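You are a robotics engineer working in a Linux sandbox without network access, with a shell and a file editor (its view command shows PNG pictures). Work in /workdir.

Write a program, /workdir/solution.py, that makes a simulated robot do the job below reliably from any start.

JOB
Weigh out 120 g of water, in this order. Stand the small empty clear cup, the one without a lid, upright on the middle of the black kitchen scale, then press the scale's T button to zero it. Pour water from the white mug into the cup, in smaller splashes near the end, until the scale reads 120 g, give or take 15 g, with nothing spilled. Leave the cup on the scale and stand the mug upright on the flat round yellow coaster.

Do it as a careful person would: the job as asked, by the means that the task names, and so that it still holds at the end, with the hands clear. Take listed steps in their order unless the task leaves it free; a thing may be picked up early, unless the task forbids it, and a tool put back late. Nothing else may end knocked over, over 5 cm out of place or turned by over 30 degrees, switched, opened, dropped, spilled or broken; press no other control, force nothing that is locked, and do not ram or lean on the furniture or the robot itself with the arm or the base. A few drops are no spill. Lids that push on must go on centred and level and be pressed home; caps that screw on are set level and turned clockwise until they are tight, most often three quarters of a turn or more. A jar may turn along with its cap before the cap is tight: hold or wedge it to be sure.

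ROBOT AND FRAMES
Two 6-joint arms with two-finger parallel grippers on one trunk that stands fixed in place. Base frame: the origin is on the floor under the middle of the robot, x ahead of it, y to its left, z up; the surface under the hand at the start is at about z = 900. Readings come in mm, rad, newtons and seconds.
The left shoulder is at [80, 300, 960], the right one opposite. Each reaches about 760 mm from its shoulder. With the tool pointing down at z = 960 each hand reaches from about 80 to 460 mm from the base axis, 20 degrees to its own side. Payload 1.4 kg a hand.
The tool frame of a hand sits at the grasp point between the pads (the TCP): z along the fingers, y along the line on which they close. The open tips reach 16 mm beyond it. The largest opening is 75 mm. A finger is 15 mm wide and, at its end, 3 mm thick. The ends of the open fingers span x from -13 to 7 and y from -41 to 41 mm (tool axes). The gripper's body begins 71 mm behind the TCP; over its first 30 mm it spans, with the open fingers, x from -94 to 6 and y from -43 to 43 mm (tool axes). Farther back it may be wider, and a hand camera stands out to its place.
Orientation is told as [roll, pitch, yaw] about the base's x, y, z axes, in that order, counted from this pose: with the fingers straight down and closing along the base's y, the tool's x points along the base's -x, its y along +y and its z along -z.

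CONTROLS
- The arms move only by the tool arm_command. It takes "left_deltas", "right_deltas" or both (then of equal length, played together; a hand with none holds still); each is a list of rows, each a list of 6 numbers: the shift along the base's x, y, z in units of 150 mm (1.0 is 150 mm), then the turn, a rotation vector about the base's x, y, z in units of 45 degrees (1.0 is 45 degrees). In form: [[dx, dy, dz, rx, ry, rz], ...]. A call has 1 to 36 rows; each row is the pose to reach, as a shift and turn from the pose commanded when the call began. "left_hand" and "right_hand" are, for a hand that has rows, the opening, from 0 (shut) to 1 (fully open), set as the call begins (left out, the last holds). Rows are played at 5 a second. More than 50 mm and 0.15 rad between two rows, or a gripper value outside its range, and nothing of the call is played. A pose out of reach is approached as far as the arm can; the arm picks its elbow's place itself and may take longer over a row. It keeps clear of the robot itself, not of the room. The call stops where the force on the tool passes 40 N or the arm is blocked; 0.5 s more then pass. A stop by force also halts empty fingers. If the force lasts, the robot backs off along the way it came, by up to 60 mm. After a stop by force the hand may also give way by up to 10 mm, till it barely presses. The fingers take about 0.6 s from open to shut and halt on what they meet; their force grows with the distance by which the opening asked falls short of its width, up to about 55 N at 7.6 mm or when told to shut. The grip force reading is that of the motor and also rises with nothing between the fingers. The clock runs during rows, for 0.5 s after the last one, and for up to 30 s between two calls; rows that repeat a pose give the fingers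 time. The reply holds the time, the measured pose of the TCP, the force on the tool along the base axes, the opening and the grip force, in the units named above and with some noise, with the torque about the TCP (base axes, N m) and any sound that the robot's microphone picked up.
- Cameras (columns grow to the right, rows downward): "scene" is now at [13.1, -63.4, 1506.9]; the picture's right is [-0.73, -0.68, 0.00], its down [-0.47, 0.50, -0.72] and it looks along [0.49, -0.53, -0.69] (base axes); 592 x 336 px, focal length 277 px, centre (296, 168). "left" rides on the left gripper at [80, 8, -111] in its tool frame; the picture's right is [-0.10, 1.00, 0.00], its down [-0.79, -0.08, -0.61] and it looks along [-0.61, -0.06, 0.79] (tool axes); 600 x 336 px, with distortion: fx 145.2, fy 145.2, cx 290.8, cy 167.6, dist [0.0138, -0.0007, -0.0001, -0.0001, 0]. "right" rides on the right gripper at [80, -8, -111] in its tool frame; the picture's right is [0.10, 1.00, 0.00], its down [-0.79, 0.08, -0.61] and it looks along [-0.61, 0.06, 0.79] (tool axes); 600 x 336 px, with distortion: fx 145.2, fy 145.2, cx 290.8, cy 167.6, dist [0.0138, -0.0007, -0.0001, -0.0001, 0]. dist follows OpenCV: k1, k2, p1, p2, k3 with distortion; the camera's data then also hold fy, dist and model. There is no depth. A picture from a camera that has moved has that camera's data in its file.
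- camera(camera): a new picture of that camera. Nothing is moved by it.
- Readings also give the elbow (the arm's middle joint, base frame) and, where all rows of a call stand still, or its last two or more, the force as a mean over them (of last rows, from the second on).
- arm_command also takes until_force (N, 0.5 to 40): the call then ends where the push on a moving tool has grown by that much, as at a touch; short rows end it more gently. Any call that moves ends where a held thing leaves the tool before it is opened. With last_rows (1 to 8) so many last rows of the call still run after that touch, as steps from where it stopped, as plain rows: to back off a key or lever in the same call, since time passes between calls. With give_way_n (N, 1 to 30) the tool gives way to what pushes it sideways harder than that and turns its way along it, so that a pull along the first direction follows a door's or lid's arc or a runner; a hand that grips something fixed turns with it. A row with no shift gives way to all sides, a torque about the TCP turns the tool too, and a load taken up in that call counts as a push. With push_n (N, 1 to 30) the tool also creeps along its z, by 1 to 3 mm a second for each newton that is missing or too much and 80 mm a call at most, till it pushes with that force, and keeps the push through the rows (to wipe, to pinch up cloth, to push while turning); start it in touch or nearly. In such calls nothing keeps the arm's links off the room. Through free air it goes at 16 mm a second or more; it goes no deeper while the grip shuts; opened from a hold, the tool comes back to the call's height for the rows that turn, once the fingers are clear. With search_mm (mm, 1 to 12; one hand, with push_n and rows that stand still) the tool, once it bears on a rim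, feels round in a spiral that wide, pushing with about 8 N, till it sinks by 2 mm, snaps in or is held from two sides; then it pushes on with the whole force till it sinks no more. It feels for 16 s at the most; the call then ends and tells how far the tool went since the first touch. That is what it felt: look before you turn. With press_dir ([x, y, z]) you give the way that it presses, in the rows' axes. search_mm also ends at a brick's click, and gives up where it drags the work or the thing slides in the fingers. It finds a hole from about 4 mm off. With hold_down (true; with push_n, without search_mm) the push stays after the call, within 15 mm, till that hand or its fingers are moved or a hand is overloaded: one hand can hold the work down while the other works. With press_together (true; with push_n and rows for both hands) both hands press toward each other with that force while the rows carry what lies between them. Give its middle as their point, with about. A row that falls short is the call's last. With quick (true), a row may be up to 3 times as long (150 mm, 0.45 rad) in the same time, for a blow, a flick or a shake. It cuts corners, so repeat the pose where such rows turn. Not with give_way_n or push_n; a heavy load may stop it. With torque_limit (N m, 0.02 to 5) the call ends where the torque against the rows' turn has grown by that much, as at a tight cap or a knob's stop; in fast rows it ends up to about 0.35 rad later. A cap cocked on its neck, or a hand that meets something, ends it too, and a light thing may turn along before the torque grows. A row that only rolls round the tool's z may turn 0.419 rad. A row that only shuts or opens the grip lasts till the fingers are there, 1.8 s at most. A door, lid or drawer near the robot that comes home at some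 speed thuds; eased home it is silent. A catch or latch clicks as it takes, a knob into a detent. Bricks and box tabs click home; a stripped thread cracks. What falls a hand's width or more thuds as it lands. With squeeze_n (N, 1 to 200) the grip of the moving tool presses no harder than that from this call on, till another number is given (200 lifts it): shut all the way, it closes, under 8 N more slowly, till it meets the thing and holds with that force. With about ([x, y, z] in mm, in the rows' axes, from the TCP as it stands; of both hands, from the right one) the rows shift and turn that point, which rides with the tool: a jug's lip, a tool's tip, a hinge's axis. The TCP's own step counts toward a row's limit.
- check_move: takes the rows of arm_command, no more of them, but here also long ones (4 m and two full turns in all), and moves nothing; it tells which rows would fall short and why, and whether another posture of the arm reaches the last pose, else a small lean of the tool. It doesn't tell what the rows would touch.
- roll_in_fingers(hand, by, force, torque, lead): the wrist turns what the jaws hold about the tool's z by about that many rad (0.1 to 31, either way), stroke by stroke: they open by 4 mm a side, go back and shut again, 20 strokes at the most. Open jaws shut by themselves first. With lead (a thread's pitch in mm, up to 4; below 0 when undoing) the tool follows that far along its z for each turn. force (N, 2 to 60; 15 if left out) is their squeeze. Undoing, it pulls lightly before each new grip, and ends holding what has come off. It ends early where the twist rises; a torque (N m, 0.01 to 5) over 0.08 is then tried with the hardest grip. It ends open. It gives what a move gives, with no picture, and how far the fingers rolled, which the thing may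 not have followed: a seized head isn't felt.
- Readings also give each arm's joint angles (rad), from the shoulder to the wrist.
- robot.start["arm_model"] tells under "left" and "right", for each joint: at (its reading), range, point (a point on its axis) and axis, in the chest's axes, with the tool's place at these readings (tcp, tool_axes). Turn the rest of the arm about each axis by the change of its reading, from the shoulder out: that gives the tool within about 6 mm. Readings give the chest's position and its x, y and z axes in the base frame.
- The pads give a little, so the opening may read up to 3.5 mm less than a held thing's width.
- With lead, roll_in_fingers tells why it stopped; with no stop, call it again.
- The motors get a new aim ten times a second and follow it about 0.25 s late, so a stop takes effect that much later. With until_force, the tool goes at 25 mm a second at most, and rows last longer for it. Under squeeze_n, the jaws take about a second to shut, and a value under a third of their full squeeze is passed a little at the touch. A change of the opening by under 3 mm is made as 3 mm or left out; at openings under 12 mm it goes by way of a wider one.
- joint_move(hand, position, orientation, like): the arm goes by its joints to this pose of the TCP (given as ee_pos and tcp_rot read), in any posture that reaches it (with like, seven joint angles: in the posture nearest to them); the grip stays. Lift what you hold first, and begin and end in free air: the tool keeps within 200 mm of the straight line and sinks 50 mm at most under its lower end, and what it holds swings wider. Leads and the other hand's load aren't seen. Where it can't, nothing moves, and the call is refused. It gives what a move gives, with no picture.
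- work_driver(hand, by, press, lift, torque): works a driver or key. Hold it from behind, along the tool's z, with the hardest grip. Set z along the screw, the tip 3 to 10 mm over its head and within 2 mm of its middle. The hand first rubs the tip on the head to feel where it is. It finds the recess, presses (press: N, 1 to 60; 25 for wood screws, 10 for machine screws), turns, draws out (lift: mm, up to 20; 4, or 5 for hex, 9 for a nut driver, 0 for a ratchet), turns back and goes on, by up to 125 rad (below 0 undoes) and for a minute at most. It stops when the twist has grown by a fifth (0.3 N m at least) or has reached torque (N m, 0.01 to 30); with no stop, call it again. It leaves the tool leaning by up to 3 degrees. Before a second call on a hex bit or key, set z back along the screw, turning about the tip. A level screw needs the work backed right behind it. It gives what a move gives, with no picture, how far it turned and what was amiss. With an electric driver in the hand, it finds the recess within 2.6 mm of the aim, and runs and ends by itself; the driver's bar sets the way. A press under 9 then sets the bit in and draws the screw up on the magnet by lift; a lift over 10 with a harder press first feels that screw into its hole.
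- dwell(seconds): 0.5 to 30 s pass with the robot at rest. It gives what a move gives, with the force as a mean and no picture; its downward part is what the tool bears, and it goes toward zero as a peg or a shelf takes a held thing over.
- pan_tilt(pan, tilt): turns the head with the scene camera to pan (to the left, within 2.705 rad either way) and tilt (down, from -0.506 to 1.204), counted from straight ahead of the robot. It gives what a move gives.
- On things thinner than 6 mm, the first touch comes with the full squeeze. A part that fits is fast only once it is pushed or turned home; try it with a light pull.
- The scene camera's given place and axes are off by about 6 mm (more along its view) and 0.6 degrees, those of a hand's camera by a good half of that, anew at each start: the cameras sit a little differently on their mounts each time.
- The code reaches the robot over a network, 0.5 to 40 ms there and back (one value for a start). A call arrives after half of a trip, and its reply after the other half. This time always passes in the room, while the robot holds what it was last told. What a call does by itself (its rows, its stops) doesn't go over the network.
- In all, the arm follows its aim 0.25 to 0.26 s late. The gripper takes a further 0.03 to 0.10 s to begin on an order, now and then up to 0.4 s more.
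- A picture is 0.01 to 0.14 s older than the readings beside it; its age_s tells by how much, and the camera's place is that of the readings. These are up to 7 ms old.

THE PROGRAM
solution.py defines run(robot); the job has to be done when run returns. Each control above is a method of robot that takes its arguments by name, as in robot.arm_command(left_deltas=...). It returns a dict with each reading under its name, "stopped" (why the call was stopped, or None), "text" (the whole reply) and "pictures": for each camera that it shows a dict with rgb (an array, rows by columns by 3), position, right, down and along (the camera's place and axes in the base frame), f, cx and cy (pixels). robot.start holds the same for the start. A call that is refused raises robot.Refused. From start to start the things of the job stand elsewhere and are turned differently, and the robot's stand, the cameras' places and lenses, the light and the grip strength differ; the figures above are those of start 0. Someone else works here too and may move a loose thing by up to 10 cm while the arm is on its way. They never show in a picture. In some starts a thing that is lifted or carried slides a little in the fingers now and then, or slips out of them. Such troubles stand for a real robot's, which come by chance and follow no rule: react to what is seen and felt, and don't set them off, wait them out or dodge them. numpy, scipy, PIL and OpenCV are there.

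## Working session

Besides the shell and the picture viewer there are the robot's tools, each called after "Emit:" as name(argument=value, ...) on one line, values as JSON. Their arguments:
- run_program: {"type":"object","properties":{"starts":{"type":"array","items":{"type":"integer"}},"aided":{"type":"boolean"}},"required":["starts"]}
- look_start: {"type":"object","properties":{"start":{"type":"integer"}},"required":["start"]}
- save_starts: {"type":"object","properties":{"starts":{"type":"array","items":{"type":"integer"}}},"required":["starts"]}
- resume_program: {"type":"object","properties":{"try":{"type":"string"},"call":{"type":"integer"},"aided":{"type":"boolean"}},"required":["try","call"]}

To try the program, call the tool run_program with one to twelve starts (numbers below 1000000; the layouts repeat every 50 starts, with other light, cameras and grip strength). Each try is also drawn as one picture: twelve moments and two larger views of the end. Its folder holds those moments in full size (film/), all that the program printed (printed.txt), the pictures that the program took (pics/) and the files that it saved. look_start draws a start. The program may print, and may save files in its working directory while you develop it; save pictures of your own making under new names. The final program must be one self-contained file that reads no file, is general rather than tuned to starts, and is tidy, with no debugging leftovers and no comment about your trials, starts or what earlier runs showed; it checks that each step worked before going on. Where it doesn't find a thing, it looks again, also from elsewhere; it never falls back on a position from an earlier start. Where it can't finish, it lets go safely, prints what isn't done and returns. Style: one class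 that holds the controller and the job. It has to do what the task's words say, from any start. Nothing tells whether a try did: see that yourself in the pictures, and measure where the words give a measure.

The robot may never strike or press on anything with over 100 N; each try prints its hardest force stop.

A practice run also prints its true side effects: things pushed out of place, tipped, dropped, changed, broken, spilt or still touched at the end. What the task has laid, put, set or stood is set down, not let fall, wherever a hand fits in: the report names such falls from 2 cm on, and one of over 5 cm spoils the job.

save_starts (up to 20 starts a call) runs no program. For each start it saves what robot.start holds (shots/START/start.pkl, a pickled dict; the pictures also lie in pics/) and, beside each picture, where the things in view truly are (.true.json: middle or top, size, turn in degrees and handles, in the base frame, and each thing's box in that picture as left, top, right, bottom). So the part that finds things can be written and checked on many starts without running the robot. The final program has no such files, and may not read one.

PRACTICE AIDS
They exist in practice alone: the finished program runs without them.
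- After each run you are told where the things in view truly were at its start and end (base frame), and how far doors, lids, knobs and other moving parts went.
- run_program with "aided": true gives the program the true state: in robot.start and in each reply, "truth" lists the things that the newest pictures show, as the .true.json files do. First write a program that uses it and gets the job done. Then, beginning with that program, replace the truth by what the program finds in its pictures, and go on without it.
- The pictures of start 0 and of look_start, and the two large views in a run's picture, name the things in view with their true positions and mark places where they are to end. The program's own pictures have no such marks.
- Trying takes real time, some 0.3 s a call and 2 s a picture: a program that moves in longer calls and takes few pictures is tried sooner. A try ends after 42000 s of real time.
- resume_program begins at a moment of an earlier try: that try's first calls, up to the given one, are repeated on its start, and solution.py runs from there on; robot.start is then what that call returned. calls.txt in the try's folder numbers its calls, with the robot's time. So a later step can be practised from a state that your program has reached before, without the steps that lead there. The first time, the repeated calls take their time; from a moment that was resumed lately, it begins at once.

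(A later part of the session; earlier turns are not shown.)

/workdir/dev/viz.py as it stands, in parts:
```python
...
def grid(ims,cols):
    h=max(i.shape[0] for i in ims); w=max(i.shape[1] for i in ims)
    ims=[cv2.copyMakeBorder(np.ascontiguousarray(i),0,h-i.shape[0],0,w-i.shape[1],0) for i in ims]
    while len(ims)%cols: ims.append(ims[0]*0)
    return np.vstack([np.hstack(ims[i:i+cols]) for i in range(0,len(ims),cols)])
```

```bash
cd /workdir && cat dev/p2.py; cat dev/wet.py; cat dev/wrap.py; cat build
```

```text
# ---------------------------------------------------------------- the job

STATES = ("scene", "left", "right", "left joints", "right joints", *SHAPES)
BLOCK = {name: slice(6 * i, 6 * i + 6) for i, name in enumerate(STATES)}
JOINT_ERROR = np.radians([1.0, 1.0, 1.3, 2.2, 1.6, 3.5])
JOINT_DRIFT = np.radians([0.15, 0.25, 0.3, 0.4, 0.3, 0.4])
JOINT_SAG = np.radians([0.1, 0.5, 0.6, 1.0, 0.4, 0.5])
MATCH = {"scale": 0.6, "coaster": 0.55, "mug": 0.5, "cup": 0.4}  # share of an outline that must be met
SLID, NUDGED = [0.03, 0.25, 0.03, 8, 1, 8], [0, 0, 0.08, 10, 10, 0]
YAWS = np.arange(0, 360, 3.0)
OPEN = 75.0
CARRY_HEIGHT, HOVER_HEIGHT = 38.0, 22.0
WEIR = 0.63  # grams a second that run over the lip for each square mm of head


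class WaterWeigher:
    def __init__(self, robot):
        self.robot, self.reading = robot, robot.start
        self.random = np.random.default_rng(0)
        self.doubt = np.zeros((6 * len(STATES),) * 2)
        self.mount = {camera: np.eye(4) for camera in ("scene", *SIDE)}
        self.joint_error = {hand: np.zeros(6) for hand in SIDE}
        self.things, self.holder, self.picked_at, self.views = {}, {}, {}, {}
        self.drive = {hand: self.idle_drive(hand) for hand in SIDE}
        self.facing = np.degrees(self.reading["head pan, tilt"][0])
        self.inks = [cv2.GaussianBlur(draw_reading(grams), (0, 0), 2.0) for grams in READINGS]
        self.in_mug = self.bench_colour = None
        self.loosen("scene", [0.009, 0.009, 0.009, 4, 4, 7])
        for hand in SIDE:
            self.loosen(hand, [0.005, 0.005, 0.005, 2.5, 2.5, 4])
            self.loosen(hand + " joints", JOINT_ERROR)

    # ------------------------------------------------------------ the filter

    def read(self, hand):
        """The tool's pose as the motors tell it."""
        axes = Rotation.from_euler("xyz", self.reading[hand + "_tcp_rot"]).as_matrix() @ DOWN
        return frame(axes, self.reading[hand + "_ee_pos"])

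    def gap(self, hand):
        return self.reading[hand + "_finger_gap"]

    def correction(self, hand, read):
        """The motion from where a tool is read to where it is."""
        return bent(hand, read, self.joint_error[hand])

    def tool(self, hand):
        return self.correction(hand, self.read(hand)) @ self.read(hand)

    def as_read(self, hand, tool):
        read = tool
        for _ in range(3):
            read = inv(self.correction(hand, read)) @ tool
        return read

    def pose(self, name):
        return self.tool(self.holder[name]) @ self.things[name] if name in self.holder else self.things[name]

    def loosen(self, name, deviations):
        """Add doubt to a part of the state; for a held thing it is told in the tool's axes."""
        carry = adjoint(inv(self.things[name])) if name in self.holder else np.eye(6)
        self.doubt[BLOCK[name], BLOCK[name]] += carry * np.square(deviations) @ carry.T

    def reset(self, name, pose, deviations, hand=None):
        """Start afresh on a thing, which stands free or rides with a hand."""
        self.holder.pop(name, None)
        self.things[name] = inv(self.tool(hand)) @ pose if hand else pose
        if hand:
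            self.holder[name] = hand
        self.doubt[BLOCK[name]] = self.doubt[:, BLOCK[name]] = 0
        self.loosen(name, deviations)

    def twists(self, name, pose):
        """How each entry of the state moves a camera or a thing."""
        twists = np.zeros((6, len(self.doubt)))
        twists[:, BLOCK[name]] = adjoint(pose)
        hand = name if name in SIDE else self.holder.get(name)
        if hand:
            twists[:, BLOCK[hand + " joints"]] = joint_twists(hand, self.read(hand)).T
        return twists

    def learn(self, link, fit):
        """Take in a fitted twist, which depends on the state through link."""
        cross = self.doubt @ link.T
        expected = link @ cross + FIT_NOISE
        change = cross @ np.linalg.solve(expected, fit.twist)
        self.doubt -= cross @ fit.information @ inv(np.eye(6) + expected @ fit.information) @ cross.T
        self.doubt = (self.doubt + self.doubt.T) / 2
        for poses in (self.mount, self.things):
            for name in poses:
                poses[name] = poses[name] @ screw(change[BLOCK[name]])
        for hand in SIDE:
            self.joint_error[hand] += change[BLOCK[hand + " joints"]]

    # ------------------------------------------------------------ seeing

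    def snap(self, camera):
        view = self.views[camera] = make_view(self.robot.camera(camera=camera)["pictures"][camera])
        view.camera = camera
        for name in self.things:
            if name not in self.holder:
                self.loosen(name, [0, 0, 0.02 if name == "mug" else 0.002, 0.5, 0.5, 0])
        return view

    def prepare(self, view, name):
        """Give a view its best known pose, and mask what may hide the named thing."""
        view.pose = view.told @ self.mount[view.camera]
        if view.camera in SIDE:
            view.pose = self.correction(view.camera, self.read(view.camera)) @ view.pose
        bodies = []
        for hand in SIDE:
            tool = self.tool(hand)
            bodies += [apply(tool, body) for body in hand_bodies(self.gap(hand))]
            if view.camera != hand:
                disc = ring(1, 0, 10) @ view.pose[:3, :3].T
                joints, stalk = posture(hand, tool).places[1:5], apply(tool, box((0, 85), (0,), (-120,)))
                bodies += [np.vstack([a + 48 * disc, b + 48 * disc]) for a, b in zip(joints, joints[1:])]
                bodies.append(np.vstack([end + 18 * disc for end in stalk]))
        if name != "mug" and "mug" in self.things:
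            bodies.append(apply(self.pose("mug"), SHAPES["mug"][0].points))
        view.depth = depth_map(view, bodies)
        return view

    def track(self, view, name, again=True):
        """Whether a thing is about where it is expected, learning from it if so; None if it is hidden."""
        self.prepare(view, name)
        pose = self.pose(name)
        link = adjoint(inv(pose)) @ (self.twists(name, pose) - self.twists(view.camera, view.pose))
        fit = fit_outline(view, pose, SHAPES[name], link @ self.doubt @ link.T, self.random)
        if fit and fit.met > MATCH[name] + (0 if again else 0.12) and fit.surprise < 25:
            self.learn(link, fit)
            return True
        if not fit or fit.share < 0.5:
            return None if again else False
        if again and view.camera == self.holder.get(name, "scene"):
            self.loosen(name, SLID if name in self.holder else NUDGED)
            return self.track(view, name, again=False)
        return False

    def look(self, *cameras):
        """For each thing: True if a camera sees it where expected, else False if one should have, else None."""
        seen = dict.fromkeys(SHAPES)
        for view in [self.snap(camera) for camera in cameras]:
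            if view.camera in SIDE and self.gap(view.camera) > 25 and view.camera not in self.holder.values():
                self.fit_fingers(view)
            for name in SHAPES:
                result = self.track(view, name)
                if result is not None:
                    seen[name] = seen[name] or result
        return seen

    def fit_fingers(self, view):
        """Learn how a hand's camera sits on its mount from the outline of its fingers."""
        hand = self.prepare(view, None).camera
        view.depth = depth_map(view, [])
        link = np.zeros((6, len(self.doubt)))
        link[:, BLOCK[hand]] = -adjoint(inv(self.tool(hand)) @ view.pose)
        fit = fit_outline(view, self.tool(hand), finger_backs(self.gap(hand)), link @ self.doubt @ link.T, self.random)
        if fit and fit.hits.mean() > 0.35:
            self.learn(link, fit)

    def find(self, view, name):
        """Search the whole table for a thing."""
        self.prepare(view, name)
        shape = SHAPES[name][:2]
        yaws = self.facing + np.arange(-40, 41, 10) if name == "scale" else [0]
        for merit, pose in search_table(view, shape, np.array([200, 0, TABLE]), 1100, yaws)[:30]:
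            if name != "scale" and not -150 < (inv(self.pose("scale")) @ pose)[0, 3] < 240:
                continue
            fit = fit_outline(view, pose, shape, np.diag([1e-4, 1e-4, 0.01, 25, 25, 4]), self.random)
            if merit < 0.55 or not fit or len(fit.edges) < len(shape) or min(fit.share, fit.hits.mean()) < 0.6:
                continue
            inside, outside = edge_colours(view, pose @ screw(fit.twist), fit.edges[0])
            if name == "scale":
                self.bench_colour = unit(outside)
            red, _, blue = inside / outside
            if name == "cup" and not (norm(unit(outside) - self.bench_colour) < 0.08
                                      and 0.55 < red < 1 and 1.12 < blue / red < 2.2):
                continue
            self.reset(name, pose, [0, 0, 0.1, 6, 6, 0])
            if name == "mug":
                self.find_handle(view)
            return self.track(view, name)
        return False

    def find_handle(self, *views):
        mug = self.pose("mug")
        evidence = sum(handle_evidence(self.prepare(view, "mug"), mug, YAWS) for view in views)
        change = wrap(YAWS[evidence.argmax()] - bearing(mug[:3, 0]))
        if abs(change) > 14:
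            self.reset("mug", mug @ spin(z=change), [0, 0, 0.08, 5, 5, 0])

    def survey(self, *needed):
        """Check on all things with the head and search for those that have moved, from several views if need be."""
        missing = set(needed)
        for swing, tilt in ((0, 0.9), (0, 0.8), (25, 0.85), (-25, 0.85), (60, 0.85), (-60, 0.85)):
            self.face(self.facing + swing, tilt)
            view = self.snap("scene")
            for name in SHAPES:
                seen = name in self.things and self.track(view, name)
                lost = seen is False or (seen is None and name in missing)
                if lost and name not in self.holder and (name == "scale" or "scale" in self.things):
                    seen = self.find(view, name)
                if seen:
                    missing.discard(name)
            if not missing:
                return self.face(self.facing, 0.9)
            for hand in SIDE:
                if hand not in self.holder.values():
                    self.park(hand)
        raise RuntimeError("cannot find the " + ", ".join(sorted(missing)))

    def face(self, pan, tilt):
        if norm(np.subtract(self.reading["head pan, tilt"], (np.radians(pan), tilt))) > 0.02:
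            self.reading = self.robot.pan_tilt(pan=float(np.radians(pan)), tilt=tilt)
            self.loosen("scene", [0.006, 0.006, 0.006, 3, 3, 3])

    def shown(self, camera):
        """What the display shows to a camera, or None."""
        view = self.prepare(self.snap(camera), "scale")
        scale = self.pose("scale")
        fit = fit_outline(view, scale, SHAPES["scale"][1:], np.diag([3e-4] * 3 + [4] * 3), self.random)
        result = read_display(view, scale @ screw(fit.twist), self.inks) if fit else None
        return result.grams if result and result.match > 0.8 else None

    def weigh(self, camera):
        """The weight once the display is steady, or None."""
        last = self.shown(camera)
        for _ in range(6):
            self.wait(0.6)
            grams = self.shown(camera)
            if grams is not None and last is not None and abs(grams - last) <= 1:
                return grams
            last = grams
        return None

    # ------------------------------------------------------------ moving

    def wait(self, seconds):
        self.reading = self.robot.dwell(seconds=seconds)

    def idle_drive(self, hand):
        """What is asked of an arm that is commanded to just where it is."""
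        return SimpleNamespace(goal=self.read(hand), commanded=self.read(hand), lead=np.zeros(6), force=np.zeros(3))

    def command(self, hand):
        """The pose to command for an arm's goal: its joints act as springs, against friction and the tool's force."""
        drive = self.drive[hand]
        point = place_of(drive.goal @ self.things["mug"] @ shift(z=38) if self.holder.get("mug") == hand else drive.goal)
        torques = joint_twists(hand, drive.goal) @ np.r_[np.cross(point, drive.force), drive.force]
        return bent(hand, drive.goal, drive.lead + torques / STIFFNESS) @ drive.goal

    def play(self, hand, reads, force=None, **options):
        """Play tool poses, given as they should read, a row each, and ease into a force. False if the arm lags."""
        drive = self.drive[hand]
        forces = np.linspace(drive.force, drive.force if force is None else force, len(reads))
        for first in range(0, len(reads), 36):
            before, origin, rows = self.read(hand), drive.commanded, []
            for read, drive.force in zip(reads[first:first + 36], forces[first:]):
                motion = posture(hand, read).angles - posture(hand, drive.goal).angles
                drive.goal, drive.lead = read, np.clip(drive.lead + 2 * motion, -FRICTION, FRICTION)
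                command = self.command(hand)
                drive.commanded = blend(drive.commanded, command, 1 / max(1, stride(drive.commanded, command, 48, 0.14)))
                rows.append(np.hstack(between(origin, drive.commanded)) / np.repeat([150, np.pi / 4], 3))
            self.reading = self.robot.arm_command(**{hand + "_deltas": np.array(rows).tolist()}, **options)
            self.loosen(hand + " joints", JOINT_DRIFT * np.sqrt(min(4, stride(before, self.read(hand), 70, 0.35))))
            if self.reading["stopped"] or stride(self.read(hand), drive.goal, 45, 0.25) > 1:
                self.drive[hand] = self.idle_drive(hand)
                return False
        return True

    def move(self, hand, *poses, pace=1.0, **options):
        """Take the tool through poses, easing in and out."""
        reads = [self.drive[hand].goal] + [self.as_read(hand, pose) for pose in poses]
        legs = [stride(a, b, 28, 0.09) + 1e-6 for a, b in zip(reads, reads[1:])]
        marks = np.cumsum([0] + legs)
        count = int(np.ceil(marks[-1] / pace)) + 1
        eased = (1 - np.cos(np.pi * np.r_[1:count + 1, count] / count)) / 2
        at = np.interp(eased * marks[-1], marks, np.arange(len(marks))).clip(0, len(legs) - 1e-9)
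        return self.play(hand, [blend(reads[int(t)], reads[int(t) + 1], t % 1) for t in at], **options)

    def settle(self, hand, pose, within=1.5):
        """Work off what the soft joints leave between the tool and a pose."""
        for attempt in range(5):
            if stride(self.tool(hand), pose, 1, 0.01) < within:
                break
            self.drive[hand].goal = blend(self.read(hand), self.as_read(hand, pose), 0.25 if attempt else 0.1)
            self.drive[hand].commanded = self.command(hand)
            if not self.move(hand, pose, pace=0.4):
                break
        return norm(place_of(self.tool(hand) - pose)) < within + 5

    def grip(self, hand, gap, squeeze=200, rows=2):
        self.play(hand, [self.drive[hand].goal] * rows, squeeze_n=squeeze, **{hand + "_hand": gap / OPEN})

    def exert(self, hand, force):
        """Have a tool bear or push with a force where it stands."""
        self.play(hand, [self.drive[hand].goal] * (3 + int(norm(force - self.drive[hand].force) / 2)), force)

    def balls(self, hand, tools, gap):
        """The balls of an arm, followed by those of what it holds."""
        centres, radii = arm_balls(hand, tools, gap)
        for name in (name for name in self.holder if self.holder[name] == hand):
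            radius, height = SIZE[name]
            held = np.vstack([ring(radius - 6, 6, 8), (height - 25) * UP])
            centres = np.concatenate([centres, apply(tools @ self.things[name], held)], -2)
            radii = np.r_[radii, [4] * 8, radius]
        return centres, radii

    def trouble(self, hand, tools, gap=OPEN, touching=None, carrying=None, other=None):
        """How awkward tool poses are for reach and room; up to about 1 is fine, from 4 on they will not do.

        The fingers may be touching one thing, and one that is carried is out of the way. The other arm stands
        still, or goes through the given tool poses.
        """
        centres, radii = (arm_balls if carrying else self.balls)(hand, tools, gap)
        room = centres[..., 2] - TABLE - radii
        if "scale" in self.things:
            behind = apply(inv(self.pose("scale")), centres)[..., 0] - 125
            room = np.minimum(room, np.maximum(room - 70, -behind - radii))
        for name in self.things:
            if name not in self.holder and name != carrying:
                apart = distance_to(name, self.things[name], centres) - radii
                apart[..., :4] += 99 * (name == touching)
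                room = np.minimum(room, apart)
        others, sizes = self.balls(OTHER[hand], self.tool(OTHER[hand])[None] if other is None else other,
                                   self.gap(OTHER[hand]))
        for centre, size in zip(others.reshape(-1, 3), np.tile(sizes, len(others))):
            room = np.minimum(room, norm(centres - centre, axis=-1) - radii - size - 20)
        strain = posture(hand, tools).strain
        return 2 * strain ** 2 + 30 * np.maximum(strain - 0.9, 0) + (np.maximum(14 - room.min(-1), 0) / 7) ** 2

    def travel(self, hand, goal, pace=1.0, within=4.0, **options):
        """Swing the tool round the shoulder to a pose, by as small a detour up or inward as keeps it clear."""
        ends, stands = [self.tool(hand), goal], []
        for end in ends:
            stands.append(upright(shoulder(hand), bearing(apply(end, WRIST[None])[0] - shoulder(hand))))
        parts = np.linspace(0, 1, 25)
        lift, draw, delay = (column[:, None] for column in combinations(
            (0, 15, 35, 70, 120, 180), (0, 50, 110, 180), (0, 0.2)))
        ahead = np.clip((parts - delay) / (1 - 2 * delay), 0, 1)
        bump = np.minimum(1, 4 * np.minimum(parts, 1 - parts))
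        paths = (blend(*stands, ahead) @ shift(-draw * bump, 0, lift * bump)
                 @ blend(inv(stands[0]) @ ends[0], inv(stands[1]) @ ends[1], ahead))
        detour = (lift + draw) / (2 if hand in self.holder.values() else 60) + delay
        trouble = self.trouble(hand, paths, self.gap(hand))
        cost = np.maximum(trouble, np.linspace(*trouble[0, [0, -1]], len(parts))).sum(1) + detour[:, 0]
        return self.move(hand, *paths[cost.argmin(), 1:], pace=pace, **options) and self.settle(hand, goal, within)

    def park(self, hand):
        """Take an arm out of the head's view and the other arm's way; stretched, if its elbow would hide the bench."""
        toward = np.clip(SIDE[hand] * self.facing, -20, 50)
        goal = (upright(shoulder(hand), SIDE[hand] * (60 + 1.2 * toward))
                @ shift(235 + 6 * max(toward - 15, 0), 0, 110) @ pitched(30))
        if norm(place_of(self.tool(hand) - goal)) > 50:
            self.travel(hand, goal, within=30)

    def get_ready(self):
        """Raise and park the arms, and find everything."""
        for hand in SIDE:
            start = self.tool(hand)
            back = upright(0 * UP, self.facing)[:3, 0] * (-35 if start[2, 3] < TABLE + 40 else 0)
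            self.move(hand, shift(*back) @ start, shift(*back[:2], max(0, TABLE + 150 - start[2, 3])) @ start,
                      **{hand + "_hand": 1.0})
            self.park(hand)
            self.fit_fingers(self.snap(hand))
        self.survey("scale")
        self.facing = bearing(self.pose("scale")[:3, 0])
        self.survey(*SHAPES)
V=SimpleNamespace(room=7,rate=5,back=0)
VARS={4:{},6:dict(rate=10),13:dict(back=-8),16:dict(room=2),22:dict(rate=10,room=2,back=-5),32:dict(rate=10,back=10)}
def pouring(cup, heading, side, tilt, away=0.0):
    slope = np.radians(np.maximum(tilt, 45))
    height = CUP_HEIGHT + (CUP_RADIUS-V.back*(1-away)) / np.tan(slope) + (V.room + (10-V.room) * away + 20 * away * (1 - away)) / np.sin(slope)
    return (upright(cup, heading) @ shift(0, -side * (70 * away+V.back*(1-away)), height) @ spin(x=-side * np.asarray(tilt))
            @ shift(0, -side * MUG_RADIUS, -MUG_HEIGHT))
def _ps(self, grams):
    brim, rows = brim_tilt(self.in_mug), max(1, round(grams / V.rate))
    peaks = brim + np.arange(1, 25, 0.1)
    start = np.minimum(peaks, brim + 6*np.sqrt(V.rate/5))
    tilts = np.array([0 * peaks + brim - 4, 0.3 * start + 0.7 * (brim - 4), *np.linspace(start, peaks, rows + 1),
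                      peaks - 7, 0 * peaks + brim_tilt(self.in_mug - grams) - 5])
    return tilts[:, abs(self.outflow(self.in_mug, tilts) - grams).argmin()]
WaterWeigher.plan_splash=_ps
_gr=Dev.get_ready
def _g(s):
    V.__dict__.update(VARS.get(layout(s.robot),{})); print('VARIANT',layout(s.robot),V); _gr(s)
Dev.get_ready=_g
_sp=Dev.splash
def _splash(s,hand,tool_at,tilts):
    _sp(s,hand,tool_at,tilts); a,b=between(s.tool(hand),tool_at(tilts[-1])); s.log('splashed',a,np.degrees(b)); s.robot.camera(camera=hand)
Dev.splash=_splash

# ================= DEV WRAPPER =================
import pickle, traceback, time, sys
np.set_printoptions(precision=1,suppress=True,linewidth=220)
TN=dict(scale='kitchen scale',coaster='round coaster',mug='plastic mug',cup='rinsing cup')
_fit=fit_outline; LAST={}; MOVES=[]
def fit_outline(v,pose,shape,doubt,r):
    f=_fit(v,pose,shape,doubt,r); LAST['f']=f,pose; return f
class Proxy:
    def __init__(s,r): s.r=r; s.start=r.start; s.Refused=r.Refused; s.n=0; s.truth={}; s.fresh={}; s.t=0
    def __getattr__(s,k):
        def f(**kw):
            rep=getattr(s.r,k)(**kw)
            if k=='arm_command': MOVES.append((s.n+1,kw,{a:b for a,b in rep.items() if a not in('pictures','text')},{n:(h,s.w.things[n]) for n,h in s.w.holder.items()}))
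            s.n+=1; s.t=rep.get('time_s',s.t)
            for t in rep.get('truth') or []: s.truth[t['name']]=t; s.fresh[t['name']]=s.t
            if k=='camera': s.rgb=rep['pictures'][kw['camera']]['rgb']
            if rep.get('stopped'): print('!!STOP',s.n,rep['stopped'])
            return rep
        return f
class Dev(WaterWeigher):
    def log(s,*a): print('%3d %5.1f'%(s.robot.n,s.robot.t),*a)
    def snap(s,c):
        v=super().snap(c); v.n=s.robot.n; v.im=cv2.resize(np.ascontiguousarray(s.robot.rgb[:,:,::-1]),None,fx=2,fy=2,interpolation=cv2.INTER_CUBIC); v.txt=''; return v
    def draw(s,v,ok):
        f,p=LAST['f']
        if f:
            uv=project(v,apply(p@screw(f.twist),np.vstack([e.points for e in f.edges])))
            for q,h in zip(uv*2+.5,f.hits): cv2.circle(v.im,tuple(int(x) for x in q*16),18,((255,0,0) if ok else (255,255,0)) if h else (0,0,255),-1,cv2.LINE_AA,4)
        cv2.imwrite('o%03d_%s.jpg'%(v.n,v.camera),v.im if v.camera=='scene' else v.im[::-1,::-1],[cv2.IMWRITE_JPEG_QUALITY,80])
    def track(s,v,n,again=True):
        ok=super().track(v,n,again)
        if not again: v.txt+=' ~'; return ok
        pass; f,p=LAST['f']; s.draw(v,ok)
        if f: v.txt+=' %s%s%d/%d'%(n[:2],{True:'+',False:'-',None:'?'}[ok],f.met*100,f.surprise)
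        return ok
    def fit_fingers(s,v):
        super().fit_fingers(v); s.draw(v,True); v.txt+=' f%d%s'%(LAST['f'][0].hits.mean()*100,place_of(s.mount[v.camera]))
    def errs(s):
        T=s.robot.truth; out=''
        if 'kitchen scale' not in T or 'scale' not in s.things: return out
        off=np.array(T['kitchen scale']['centre'])-place_of(s.pose('scale'))-[0,0,9]
        for n,c in (('cup',(0,0,42.5)),('mug',(-19.5,0,55))):
            if n in s.things and s.robot.fresh.get(TN[n])==s.robot.t:
                P=s.pose(n); out+=' %s%s'%(n,np.round(apply(P,np.array([c]))[0]+off-T[TN[n]]['centre']).astype(int))
                if n in s.holder: out+=' tilt %.1f/%d'%(np.degrees(np.arccos(min(1,P[2,2]))),T[TN[n]]['tilt'])
                if n=='mug' and P[2,2]>.95: out+=' yaw%+d'%wrap(bearing(P[:3,0])-180-T[TN[n]]['yaw'])
        return out
    def look(s,*c):
        r=super().look(*c); s.log('  look',' |'.join(k[0].upper()+s.views[k].txt for k in c),'  E',s.errs()); return r
    def settle(s,h,p,within=1.5):
        n=s.robot.n; r=super().settle(h,p,within); a,b=between(s.tool(h),p)
        if not r or max(norm(a),100*norm(b))>within: s.log('  settle',r,h,s.robot.n-n,a,np.degrees(b))
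        return r
    def play(s,h,reads,*f,**o):
        r=super().play(h,reads,*f,**o)
        if len(reads)>7 and s.holder.get('mug')==h: a,b=between(s.read(h),reads[-1]); s.log('   trail',len(reads),a,np.degrees(b))
        if not r: a,b=between(s.read(h),reads[-1]); s.log('!!short',h,a,np.degrees(b))
        return r
    def travel(s,h,g,*a,**k):
        s.log(' travel',h,place_of(g).round(),'az %d pitch %d strain %.2f'%(bearing(g[:3,2]),np.degrees(np.arccos(-g[2,2])),posture(h,g).strain))
        return super().travel(h,g,*a,**k)
    def let_go(s,n,*a,**k):
        t=s.robot.truth.get(TN[n]); s.log('let_go',n,t and (t['centre'],t['tilt'],t['foot_top_z']),s.reading[s.holder[n]+'_ft_force'])
        return super().let_go(n,*a,**k)
    def shown(s,c):
        r=super().shown(c); s.log('  shown',c,r); return r
def _traced(name):
    def f(s,*a,**k):
        r=getattr(WaterWeigher,name)(s,*a,**k)
        s.log(name,[x for x in a if isinstance(x,(str,int,float))],'->',r,{'survey':lambda:s.views['scene'].txt+s.errs(),'pick':lambda:'gap %.1f'%s.gap(a[1])+s.errs(),'plan_splash':lambda:'in_mug %.0f'%s.in_mug,'find':lambda:r and place_of(s.pose(a[1]))}.get(name,str)()); return r
    setattr(Dev,name,f)
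for _n in 'survey find pick set_down tare turn_mug plan_splash read_weight'.split(): _traced(_n)
def layout(robot):
    T={t['name']:t for t in robot.start.get('truth') or []}
    return LAYOUTS.get(tuple(int(x) for x in T['kitchen scale pan']['top'][:2]+T['plastic mug']['centre'][:2])) if 'plastic mug' in T else None
LAYOUTS={(486,-359,228,-580):0,(548,90,446,-132):1,(598,90,484,-116):2,(598,140,497,-68):3,(548,90,474,-205):4,(598,90,621,-213):5,(548,90,442,-175):6,(548,140,459,-191):7,(548,90,476,-203):8,(548,90,539,-245):9,(548,-10,520,-303):10,(548,90,547,-216):11,(548,90,438,-84):12,(548,90,496,-194):13,(548,90,478,-77):14,(548,40,462,-171):15,(548,-10,454,-217):16,(598,-60,513,-229):17,(548,90,480,-187):18,(598,140,529,-63):19,(548,90,511,-214):20,(598,90,482,-87):21,(548,-10,511,-289):22,(548,-10,456,-206):23,(548,90,528,-162):24,(498,-60,431,-258):25,(598,-60,508,-250):26,(548,90,498,-232):27,(598,90,499,-131):28,(648,90,586,-213):29,(548,90,538,-222):30,(548,90,539,-188):31,(648,90,546,-231):32,(548,-10,458,-291):33,(598,-60,501,-326):34,(548,40,510,-303):35,(548,140,451,-157):36,(548,140,443,-43):37,(548,90,528,-94):38,(598,40,534,-272):39,(648,90,584,-87):40,(598,90,504,-150):41,(748,-10,662,-161):42,(648,-10,573,-228):43,(548,140,471,-164):44,(548,-10,469,-302):45,(598,90,529,-205):46,(548,90,483,-240):47,(548,40,455,-212):48,(548,140,472,-194):49}
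#VARIANT
def run(robot):
    t=time.process_time(); w=Dev(Proxy(robot)); w.robot.w=w; MOVES.append({a:b for a,b in robot.start.items() if a not in('pictures','text')})
    try: w.run(); w.log('END')
    except Exception: print('!!EXC',traceback.format_exc()[-700:])
    pickle.dump(MOVES,open('moves.pkl','wb'))
    print('cpu %.0f'%(time.process_time()-t),{h:np.degrees(e) for h,e in w.joint_error.items()}); print('\n'*2500)
#!/bin/bash
# ./build final | ./build dev | ./build VARIANT
cd /workdir; cat dev/p1.py dev/p2.py dev/p3.py > solution.py
[ "$1" = final ] || { if [ -f dev/$1.py ]; then sed "/^#VARIANT/r dev/$1.py" dev/wrap.py; else cat dev/wrap.py; fi >> solution.py; }
python3 dev/lint.py && wc -l solution.py; rm -rf __pycache__
```

```bash
cd /workdir && ls runs/017_start13/pics | tail -60 | head -40; cat dev/sheet.py; cat dev/ov.py; cat dev/dv.py | head -40
```

```text
130_scene.json
130_scene.png
131_left.json
131_left.png
135_right.json
135_right.png
137_left.json
137_left.png
140_left.json
140_left.png
142_left.json
142_left.png
144_left.json
144_left.png
146_left.json
146_left.png
148_left.json
148_left.png
150_left.json
150_left.png
151_left.json
151_left.png
154_left.json
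154_left.png
155_left.json
155_left.png
157_left.json
157_left.png
159_left.json
159_left.png
161_left.json
161_left.png
163_left.json
163_left.png
165_left.json
165_left.png
167_left.json
167_left.png
168_left.json
168_left.png
import sys,glob,os
from viz import *
D=glob.glob(f'/workdir/runs/{int(sys.argv[1]):03d}_*')[0]+'/pics/'
cols=int(sys.argv[2]); sc=float(sys.argv[3]); box=tuple(map(int,sys.argv[4].split(',')))
fs=sum([sorted(glob.glob(D+'*'+p+'*.png')) for p in sys.argv[5:]],[])
ims=[]
for f in fs:
    im=np.ascontiguousarray(tile(loadpic(f),box,sc,[], 'scene' not in f)); cv2.putText(im,os.path.basename(f)[:-4],(3,14),0,0.5,(255,0,255),1); ims.append(im)
cv2.imwrite('/tmp/m.png',grid(ims,cols))
import sys,glob,cv2,numpy as np
from viz import grid
# ov.py COLS SCALE RUN_START:n,n,n ...
cols=int(sys.argv[1]); sc=float(sys.argv[2]); ims=[]
for a in sys.argv[3:]:
    r,ns=a.split(':'); r,s=r.split('_')
    for n in ns.split(','):
        f=glob.glob(f'/workdir/runs/{int(r):03d}_start{s}/o{int(n):03d}_*')[0]; im=cv2.imread(f)
        im=cv2.resize(im[170:470,400:850],(840,560),interpolation=cv2.INTER_CUBIC) if 'scene' in f else im[112:,180:1020]
        im=cv2.resize(im,None,fx=sc,fy=sc,interpolation=cv2.INTER_AREA); cv2.putText(im,s+':'+n,(3,16),0,0.6,(255,0,255),2); ims.append(im)
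cv2.imwrite('/tmp/m.png',grid(ims,cols))
import time,pickle,sys,glob
from viz import load,grid,loadpic
from p1 import *
np.set_printoptions(precision=1,suppress=True,linewidth=200)
TN=dict(scale='kitchen scale',coaster='round coaster',mug='plastic mug',cup='rinsing cup')
def true_pose(t,n):
    t=t[TN[n]]; yaw={'scale':t['yaw']+90,'mug':t['yaw']+180}.get(n,0)
    return upright([*t['centre'][:2],t['foot_top_z'][0]],yaw)@shift(19.5*(n=='mug'))
def overlay(v,img,pose,edges,hits=None,size=300,flip=False,label=''):
    uv=project(v,apply(pose,np.vstack([e.points for e in edges])))
    c=(uv.min(0)+uv.max(0))/2; w=max(np.ptp(uv,axis=0).max()*0.65,20); k=size/2/w*(-1 if flip else 1)
    M=np.array([[k,0,size/2-k*c[0]],[0,k,size/2-k*c[1]]])
    if img.ndim==2:
        im=cv2.warpAffine(img,M,(size,size),flags=cv2.INTER_CUBIC); im=np.uint8(np.clip(128+(im-np.median(im))*22,0,255)); im=np.dstack([im]*3)
    else: im=cv2.warpAffine(np.ascontiguousarray(img[:,:,::-1]),M,(size,size),flags=cv2.INTER_CUBIC)
    for i,p in enumerate(uv@M[:,:2].T+M[:,2]):
        cv2.circle(im,tuple(np.int32(p*16)),20,(255,0,0) if hits is None or hits[i] else (0,0,255),-1,cv2.LINE_AA,4)
    cv2.putText(im,label,(3,14),0,0.45,(0,0,0),3); cv2.putText(im,label,(3,14),0,0.45,(255,255,255),1)
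    return im
```

```bash
cd /workdir && for s in 4 6 13 16 22 32; do echo == $s; grep -v '^$' runs/017_start$s/printed.txt | grep -E 'plan_splash|splashed|read_weight \[|look' | tail -12 | cut -c1-220; done
```

```text
== 4
 89 112.8   look R sc+60/0 co+64/0 mu+63/0 cu+54/0 |S sc+100/0 co+100/0 mu+84/0 cu+73/0 |L sc+100/0 co+65/0 mu+79/1 cu+66/0   E  cup[0 0 0] mug[-3 -2  0] tilt 2.1/1 yaw+0
 95 119.8   look R sc+67/0 co+75/3 mu+72/0 cu+60/0 |S sc+100/0 co+100/0 mu+93/0 cu+67/0 |L sc+71/0 co-46/0 mu+79/0 cu+60/0   E  cup[0 0 0] mug[-2  0  2] tilt 0.4/2 yaw+0
101 125.6   look R sc+94/2 co+100/0 mu+65/0 cu+56/0 |S sc+100/0 mu+63/0 cu+83/0 |L sc+94/0 co+61/0 mu+63/1 cu+47/0   E  cup[ 0  0 -1] mug[-3 -1  2] tilt 40.8/40
103 128.4 plan_splash [78.0] -> [48.8 51.8 58.8 59.3 59.7 60.2 60.7 61.2 61.7 62.2 62.7 63.2 63.6 64.1 64.6 65.1 65.6 66.1 66.6 59.6 56.5] in_mug 250
105 135.1 splashed [0.9 2.7 2.5] [0.2 0.1 0.2]
110 137.9 read_weight ['left'] -> 85 
114 137.9   look R sc+81/1 co+100/0 mu+60/0 cu+66/0 |S sc+100/0 co+100/0 mu+90/0 cu+96/0 |L sc+96/0 co+75/0 mu+55/0 cu+49/0   E  cup[ 0  0 -1] mug[-2 -1  2] tilt 56.4/56
115 139.6 plan_splash [22.75] -> [57.5 60.5 67.5 67.7 67.9 68.1 68.3 68.5 61.5 59.1] in_mug 172
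117 143.1 splashed [-0.  -0.6  1.5] [-0.1 -0.2 -0.1]
135 155.2   look L sc+70/1 co+61/0 mu+55/0 cu-33/0   E  cup[-1 -1 -1] mug[-1 -1  2] tilt 58.8/58
151 165.6   look L sc+85/0 co+59/0 mu-40/0 cu+47/0   E  cup[-1  1 -1] mug[-2 -1  2] tilt 58.8/58
167 175.5   look L sc+88/0 co+88/0 mu-47/0 cu+52/0   E  cup[-2  1 -1] mug[-1 -2  2] tilt 58.8/58
== 6
 91 118.5   look R sc-55/0 co+85/0 mu+90/0 cu-34/0 |S sc+100/0 co+100/0 mu+66/1 cu+73/0 |L sc+100/0 co+80/0 mu+77/1 cu+52/0   E  cup[2 0 0] mug[-2 -3  0] tilt 6.9/8 yaw+0
 96 124.4   look R sc-53/0 co+100/0 mu+91/0 cu+58/2 |S sc+100/0 mu+67/0 cu+75/0 |L sc+78/0 co-51/0 mu+86/0 cu+64/0   E  cup[1 0 0] mug[ 0 -1  1] tilt 3.0/5 yaw+0
101 129.1   look R sc+78/0 mu+58/0 cu+56/0 |S sc+100/0 mu?45/1 cu+78/0 |L sc+98/0 co+74/0 mu+63/3 cu+54/0   E  cup[ 1  0 -1] mug[ 0 -2  1] tilt 39.9/40
102 130.8 plan_splash [78.0] -> [47.9 51.7 60.4 61.3 62.2 63.  63.9 64.8 65.7 66.5 67.4 60.4 55.7] in_mug 256
104 136.1 splashed [-1.6  2.1  1.1] [ 0.3  0.1 -0.2]
109 139.0 read_weight ['left'] -> 91 
113 139.0   look R sc+70/0 mu+65/0 cu+50/0 |S sc+100/0 co+88/0 mu+55/0 ~ cu+80/0 |L sc+91/0 co+69/0 mu+64/0 cu+58/0   E  cup[-2  3 -1] mug[ 0 -2  2] tilt 55.7/56
116 142.9 plan_splash [18.85] -> [56.6 60.2 68.4 68.4 68.4 61.4 57.8] in_mug 179
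118 145.8 splashed [0.5 1.4 4.3] [ 0.3 -0.3  0.1]
136 159.3   look L sc+83/0 co+63/0 mu+61/3 cu+52/0   E  cup[-2  2 -1] mug[-2 -1  2] tilt 58.1/58
152 170.2   look L sc+76/0 co+58/0 mu+70/1 cu+69/0   E  cup[-2  2 -1] mug[-3  1  1] tilt 58.3/58
168 181.1   look L sc+73/0 co+65/0 mu+58/0 cu+52/0   E  cup[-1  2 -1] mug[-2  1  2] tilt 58.3/58
== 13
 87 111.4   look R sc-57/0 mu+84/0 cu-32/0 |S sc+100/0 co+96/0 mu+71/3 cu+69/0 |L sc+100/0 co+83/0 cu+64/0   E  cup[2 0 0] mug[ 0 -3  6] tilt 4.2/1 yaw+0
 92 116.9   look R sc+66/2 co+91/6 mu+86/0 cu+49/1 |S sc+100/0 mu+73/0 cu+73/0 |L sc+88/0 co+69/1 mu+80/5 cu+64/0   E  cup[ 1  0 -1] mug[ 0 -1  1] tilt 3.5/4 yaw+0
 98 122.8   look R sc+94/2 mu+71/0 cu+50/0 |S sc+100/0 mu?16/0 cu+85/0 |L sc+86/0 co+69/0 mu+58/2 cu+66/0   E  cup[ 1  0 -1] mug[-2 -1  2] tilt 39.4/39
103 129.0 plan_splash [78.0] -> [47.3 50.3 57.3 57.8 58.3 58.8 59.3 59.8 60.3 60.8 61.3 61.8 62.3 62.8 63.3 63.8 64.3 64.8 65.3 58.3 55.2] in_mug 261
105 135.7 splashed [-1.4  0.2  6.7] [ 0.6 -0.2  0.4]
110 138.4 read_weight ['left'] -> 79 
114 138.4   look R sc+81/1 mu+62/0 cu+60/0 |S sc+100/0 co+100/0 mu-47/0 |L sc+88/0 co+69/0 mu+55/2 cu+56/0   E  cup[ 0 -1 -1] mug[-1 -1  1] tilt 55.2/55
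115 140.0 plan_splash [26.650000000000002] -> [56.2 59.2 66.2 66.6 67.1 67.5 67.9 68.3 61.3 58.3] in_mug 183
117 143.5 splashed [-0.4 -0.1  1.8] [ 0.2 -0.2 -0.5]
135 155.2   look L sc+82/0 co+69/0 mu+69/2 cu+67/0   E  cup[-1  0 -1] mug[-3  1  2] tilt 58.2/58
151 164.9   look L sc+84/0 co+67/0 mu+69/0 cu+75/0   E  cup[-1  0 -1] mug[-3  1  2] tilt 58.3/57
167 174.6   look L sc+75/1 co+60/0 mu+70/0 cu+64/0   E  cup[-1  0 -1] mug[-4  2  2] tilt 58.2/57
== 16
 98 129.1   look R sc+86/1 mu+80/0 cu-39/0 |S sc+75/0 co+100/0 cu+52/0 |L sc+100/0 co+100/0 mu+79/0 cu+56/0   E  cup[ 1  0 -1] mug[-1 -1  1] tilt 1.3/0 yaw+0
103 137.0   look R sc-55/6 co+94/2 mu+62/0 cu+52/0 |S sc+100/0 mu+63/2 cu+92/0 |L sc+79/0 co+75/0 mu+75/0 cu+71/0   E  cup[ 1  0 -1] mug[ 0 -3  1] tilt 1.9/4 yaw+0
108 141.7   look R sc+87/1 mu+81/0 cu+52/0 |S sc+100/0 mu?33/0 cu+91/0 |L sc+87/0 co+91/0 mu-36/0 cu+60/0   E  cup[ 1  0 -1] mug[-3 -2  2] tilt 38.7/38
110 144.4 plan_splash [78.0] -> [47.6 50.6 57.6 58.1 58.6 59.1 59.6 60.1 60.6 61.1 61.6 62.1 62.6 63.1 63.6 64.1 64.6 65.1 65.6 58.6 55.5] in_mug 259
112 151.2 splashed [-0.6  1.2  2.7] [ 0.6 -0.2  0.6]
117 153.9 read_weight ['left'] -> 82 
121 153.9   look R sc+73/0 mu+69/0 cu+75/0 |S sc+100/0 co+100/0 mu+52/0 cu+83/0 |L sc+83/0 co+92/0 mu-38/0 cu+67/0   E  cup[ 1  0 -1] mug[-1 -2  2] tilt 55.5/55
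123 156.6 plan_splash [24.7] -> [56.5 59.5 66.5 66.8 67.1 67.4 67.7 68.  61.  58.3] in_mug 181
125 160.1 splashed [ 1.   0.9 -0.1] [ 0.  -0.1  0.2]
143 171.8   look L sc+75/0 co+100/0 mu-41/1 cu+52/0   E  cup[ 0  0 -1] mug[-1 -2  2] tilt 58.2/58
159 181.9   look L sc+82/0 co+100/0 mu-48/0 cu+54/0   E  cup[ 0  0 -1] mug[-1 -2  2] tilt 58.2/58
175 192.4   look L sc+84/0 co+86/0 mu+56/1 cu+49/0   E  cup[-1  1 -1] mug[-1 -1  2] tilt 58.2/58
== 22
 86 112.8   look R sc+66/0 co+95/0 mu+59/0 cu+42/0 |S sc+100/0 co+100/0 mu+79/0 cu+83/0 |L sc+100/0 co+67/0 cu+54/0   E  cup[1 0 0] mug[-1 -3 -1] tilt 1.1/0 yaw+0
 91 117.3   look R sc+71/2 co+88/1 mu+76/0 cu+72/0 |S sc+100/0 mu+85/0 cu+81/0 |L sc+72/0 co+75/0 mu-48/0 cu+58/0   E  cup[1 0 0] mug[-1 -1  1] tilt 1.2/1 yaw+0
 96 122.0   look R sc+84/3 co+100/1 mu+63/0 cu+47/0 |S sc+100/0 mu+57/0 cu+86/0 |L sc+80/0 co+65/0 mu-47/1 cu+58/0   E  cup[ 1  0 -1] mug[-3 -1  2] tilt 39.5/39
 98 124.8 plan_splash [78.0] -> [47.3 51.1 59.8 60.7 61.6 62.5 63.4 64.3 65.2 66.  66.9 59.9 55.2] in_mug 261
100 129.9 splashed [1.  1.3 1.9] [ 0.2 -0.1  0.2]
105 132.8 read_weight ['left'] -> 79 
109 132.8   look R sc+73/1 co?30/0 mu+76/0 cu+54/3 |S sc+100/0 co+93/0 mu-39/2 ~ cu+87/0 |L sc+78/0 co+76/0 mu-45/6 cu+50/0   E  cup[-1  2 -1] mug[-6 -6  2] tilt 54.2/55
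111 135.8 plan_splash [26.650000000000002] -> [56.2 59.9 68.6 68.6 68.6 68.6 61.6 58.3] in_mug 183
113 138.9 splashed [-1.4  1.   1.1] [0.4 0.3 0.5]
131 151.9   look L sc+80/0 co+82/0 mu-46/2 cu+60/0   E  cup[-1  1 -1] mug[-6 -5  2] tilt 58.7/59
147 162.6   look L sc+69/0 co+69/0 mu-30/5 cu+62/0   E  cup[-2  1 -1] mug[-6 -6  2] tilt 58.8/59
163 172.9   look L sc+71/0 co+90/0 mu-31/6 cu+60/0   E  cup[-1  1 -1] mug[-6 -6  2] tilt 58.6/59
== 32
 89 115.3   look R sc+65/0 co+100/0 mu+68/0 cu+48/0 |S sc+100/0 co+100/0 mu+100/0 cu+73/0 |L sc+100/0 co+59/0 mu+90/1 cu+56/0   E  cup[ 1 -1  0] mug[-1 -1 -1] tilt 2.4/2 yaw+0
 95 122.3   look R sc-58/2 co+93/2 mu+75/0 cu+71/0 |S sc+100/0 co+100/0 mu+95/0 cu+75/0 |L sc+74/0 co+60/0 mu+85/0 cu+69/0   E  cup[1 0 0] mug[-1  0  1] tilt 0.8/1 yaw+0
101 128.1   look R sc+88/1 co+93/1 ~ mu-54/0 cu+47/0 |S sc+100/0 mu+95/0 cu+82/0 |L sc+89/0 co+59/0 mu+77/0 cu+52/0   E  cup[ 0  0 -1] mug[-2  0  3] tilt 41.0/40
104 132.1 plan_splash [78.0] -> [48.8 52.5 61.2 62.1 63.  63.8 64.7 65.6 66.4 67.3 68.2 61.2 56.5] in_mug 250
106 137.2 splashed [ 0.4  0.8 -1.3] [0.1 0.1 0.2]
111 140.0 read_weight ['left'] -> 82 
115 140.0   look R sc+73/1 co+100/1 ~ mu-44/1 cu+66/0 |S sc+100/0 mu+78/0 cu+62/0 |L sc+85/0 co+61/0 mu+54/0 cu+66/0   E  cup[ 0  0 -1] mug[-1  0  2] tilt 56.1/55
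117 142.9 plan_splash [24.7] -> [57.5 61.2 70.  70.5 71.  64.  59.4] in_mug 172
119 145.8 splashed [1.2 0.9 1.5] [ 0.1 -0.2 -0.1]
137 158.6   look L sc+82/0 co+66/2 mu+60/1 cu+60/0   E  cup[-1  0 -1] mug[-4  0  2] tilt 58.9/58
153 169.1   look L sc+78/1 co+57/0 mu+82/1 cu+67/0   E  cup[-1  0 -1] mug[-4  1  2] tilt 59.0/58
169 179.8   look L sc+85/0 co+67/0 mu+61/0 cu+52/0   E  cup[-1  1 -1] mug[-5  2  1] tilt 59.0/58
```

```bash
cd /workdir && cat dev/viz.py; ./py - <<'E'
import glob,cv2,numpy as np
from viz import grid
ims=[]
for s in (4,6,13,16,22,32):
    fs=sorted(glob.glob(f'runs/017_start{s}/pics/*left.png'))
    im=cv2.imread(fs[-18])[::-1,::-1]
    ims.append(np.ascontiguousarray(im))
cv2.imwrite('/tmp/m.png',grid(ims,2))
E
```

```text
import numpy as np, cv2, json, sys
sys.path.insert(0,'/workdir/dev')
from kin import *
np.set_printoptions(precision=2,suppress=True,linewidth=200)
def loadpic(f):
    c=json.load(open(f[:-4]+'.json')); c['rgb']=cv2.imread(f)[:,:,::-1].copy(); return c
def proj(c,P):
    P=np.asarray(P,float)-c['position']
    M=np.array([c['right'],c['down'],c['along']])
    q=P@M.T; x=q[...,0]/q[...,2]; y=q[...,1]/q[...,2]
    if 'dist' in c:
        k1,k2,p1,p2,k3=c['dist']; r=x*x+y*y; g=1+k1*r+k2*r*r+k3*r**3
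        x,y=x*g+2*p1*x*y+p2*(r+2*x*x),y*g+p1*(r+2*y*y)+2*p2*x*y
    return np.stack([c['f']*x+c['cx'],c.get('fy',c['f'])*y+c['cy']],-1)
def ring(c,r,z,n=60):
    a=np.linspace(0,2*np.pi,n); return np.c_[c[0]+r*np.cos(a),c[1]+r*np.sin(a),np.full(n,z)]
def tile(c,box,sc,curves=(),flip=False):
    x0,y0,x1,y1=box
    im=cv2.resize(c['rgb'][y0:y1,x0:x1,::-1],None,fx=sc,fy=sc,interpolation=cv2.INTER_CUBIC)
    for P in curves:
        uv=(proj(c,P)-[x0,y0])*sc-0.5
        cv2.polylines(im,[np.int32(uv*16)],False,(255,0,255),1,cv2.LINE_AA,4)
    return im[::-1,::-1] if flip else im
def grid(ims,cols):
    h=max(i.shape[0] for i in ims); w=max(i.shape[1] for i in ims)
    ims=[cv2.copyMakeBorder(np.ascontiguousarray(i),0,h-i.shape[0],0,w-i.shape[1],0) for i in ims]
    while len(ims)%cols: ims.append(ims[0]*0)
    return np.vstack([np.hstack(ims[i:i+cols]) for i in range(0,len(ims),cols)])
```

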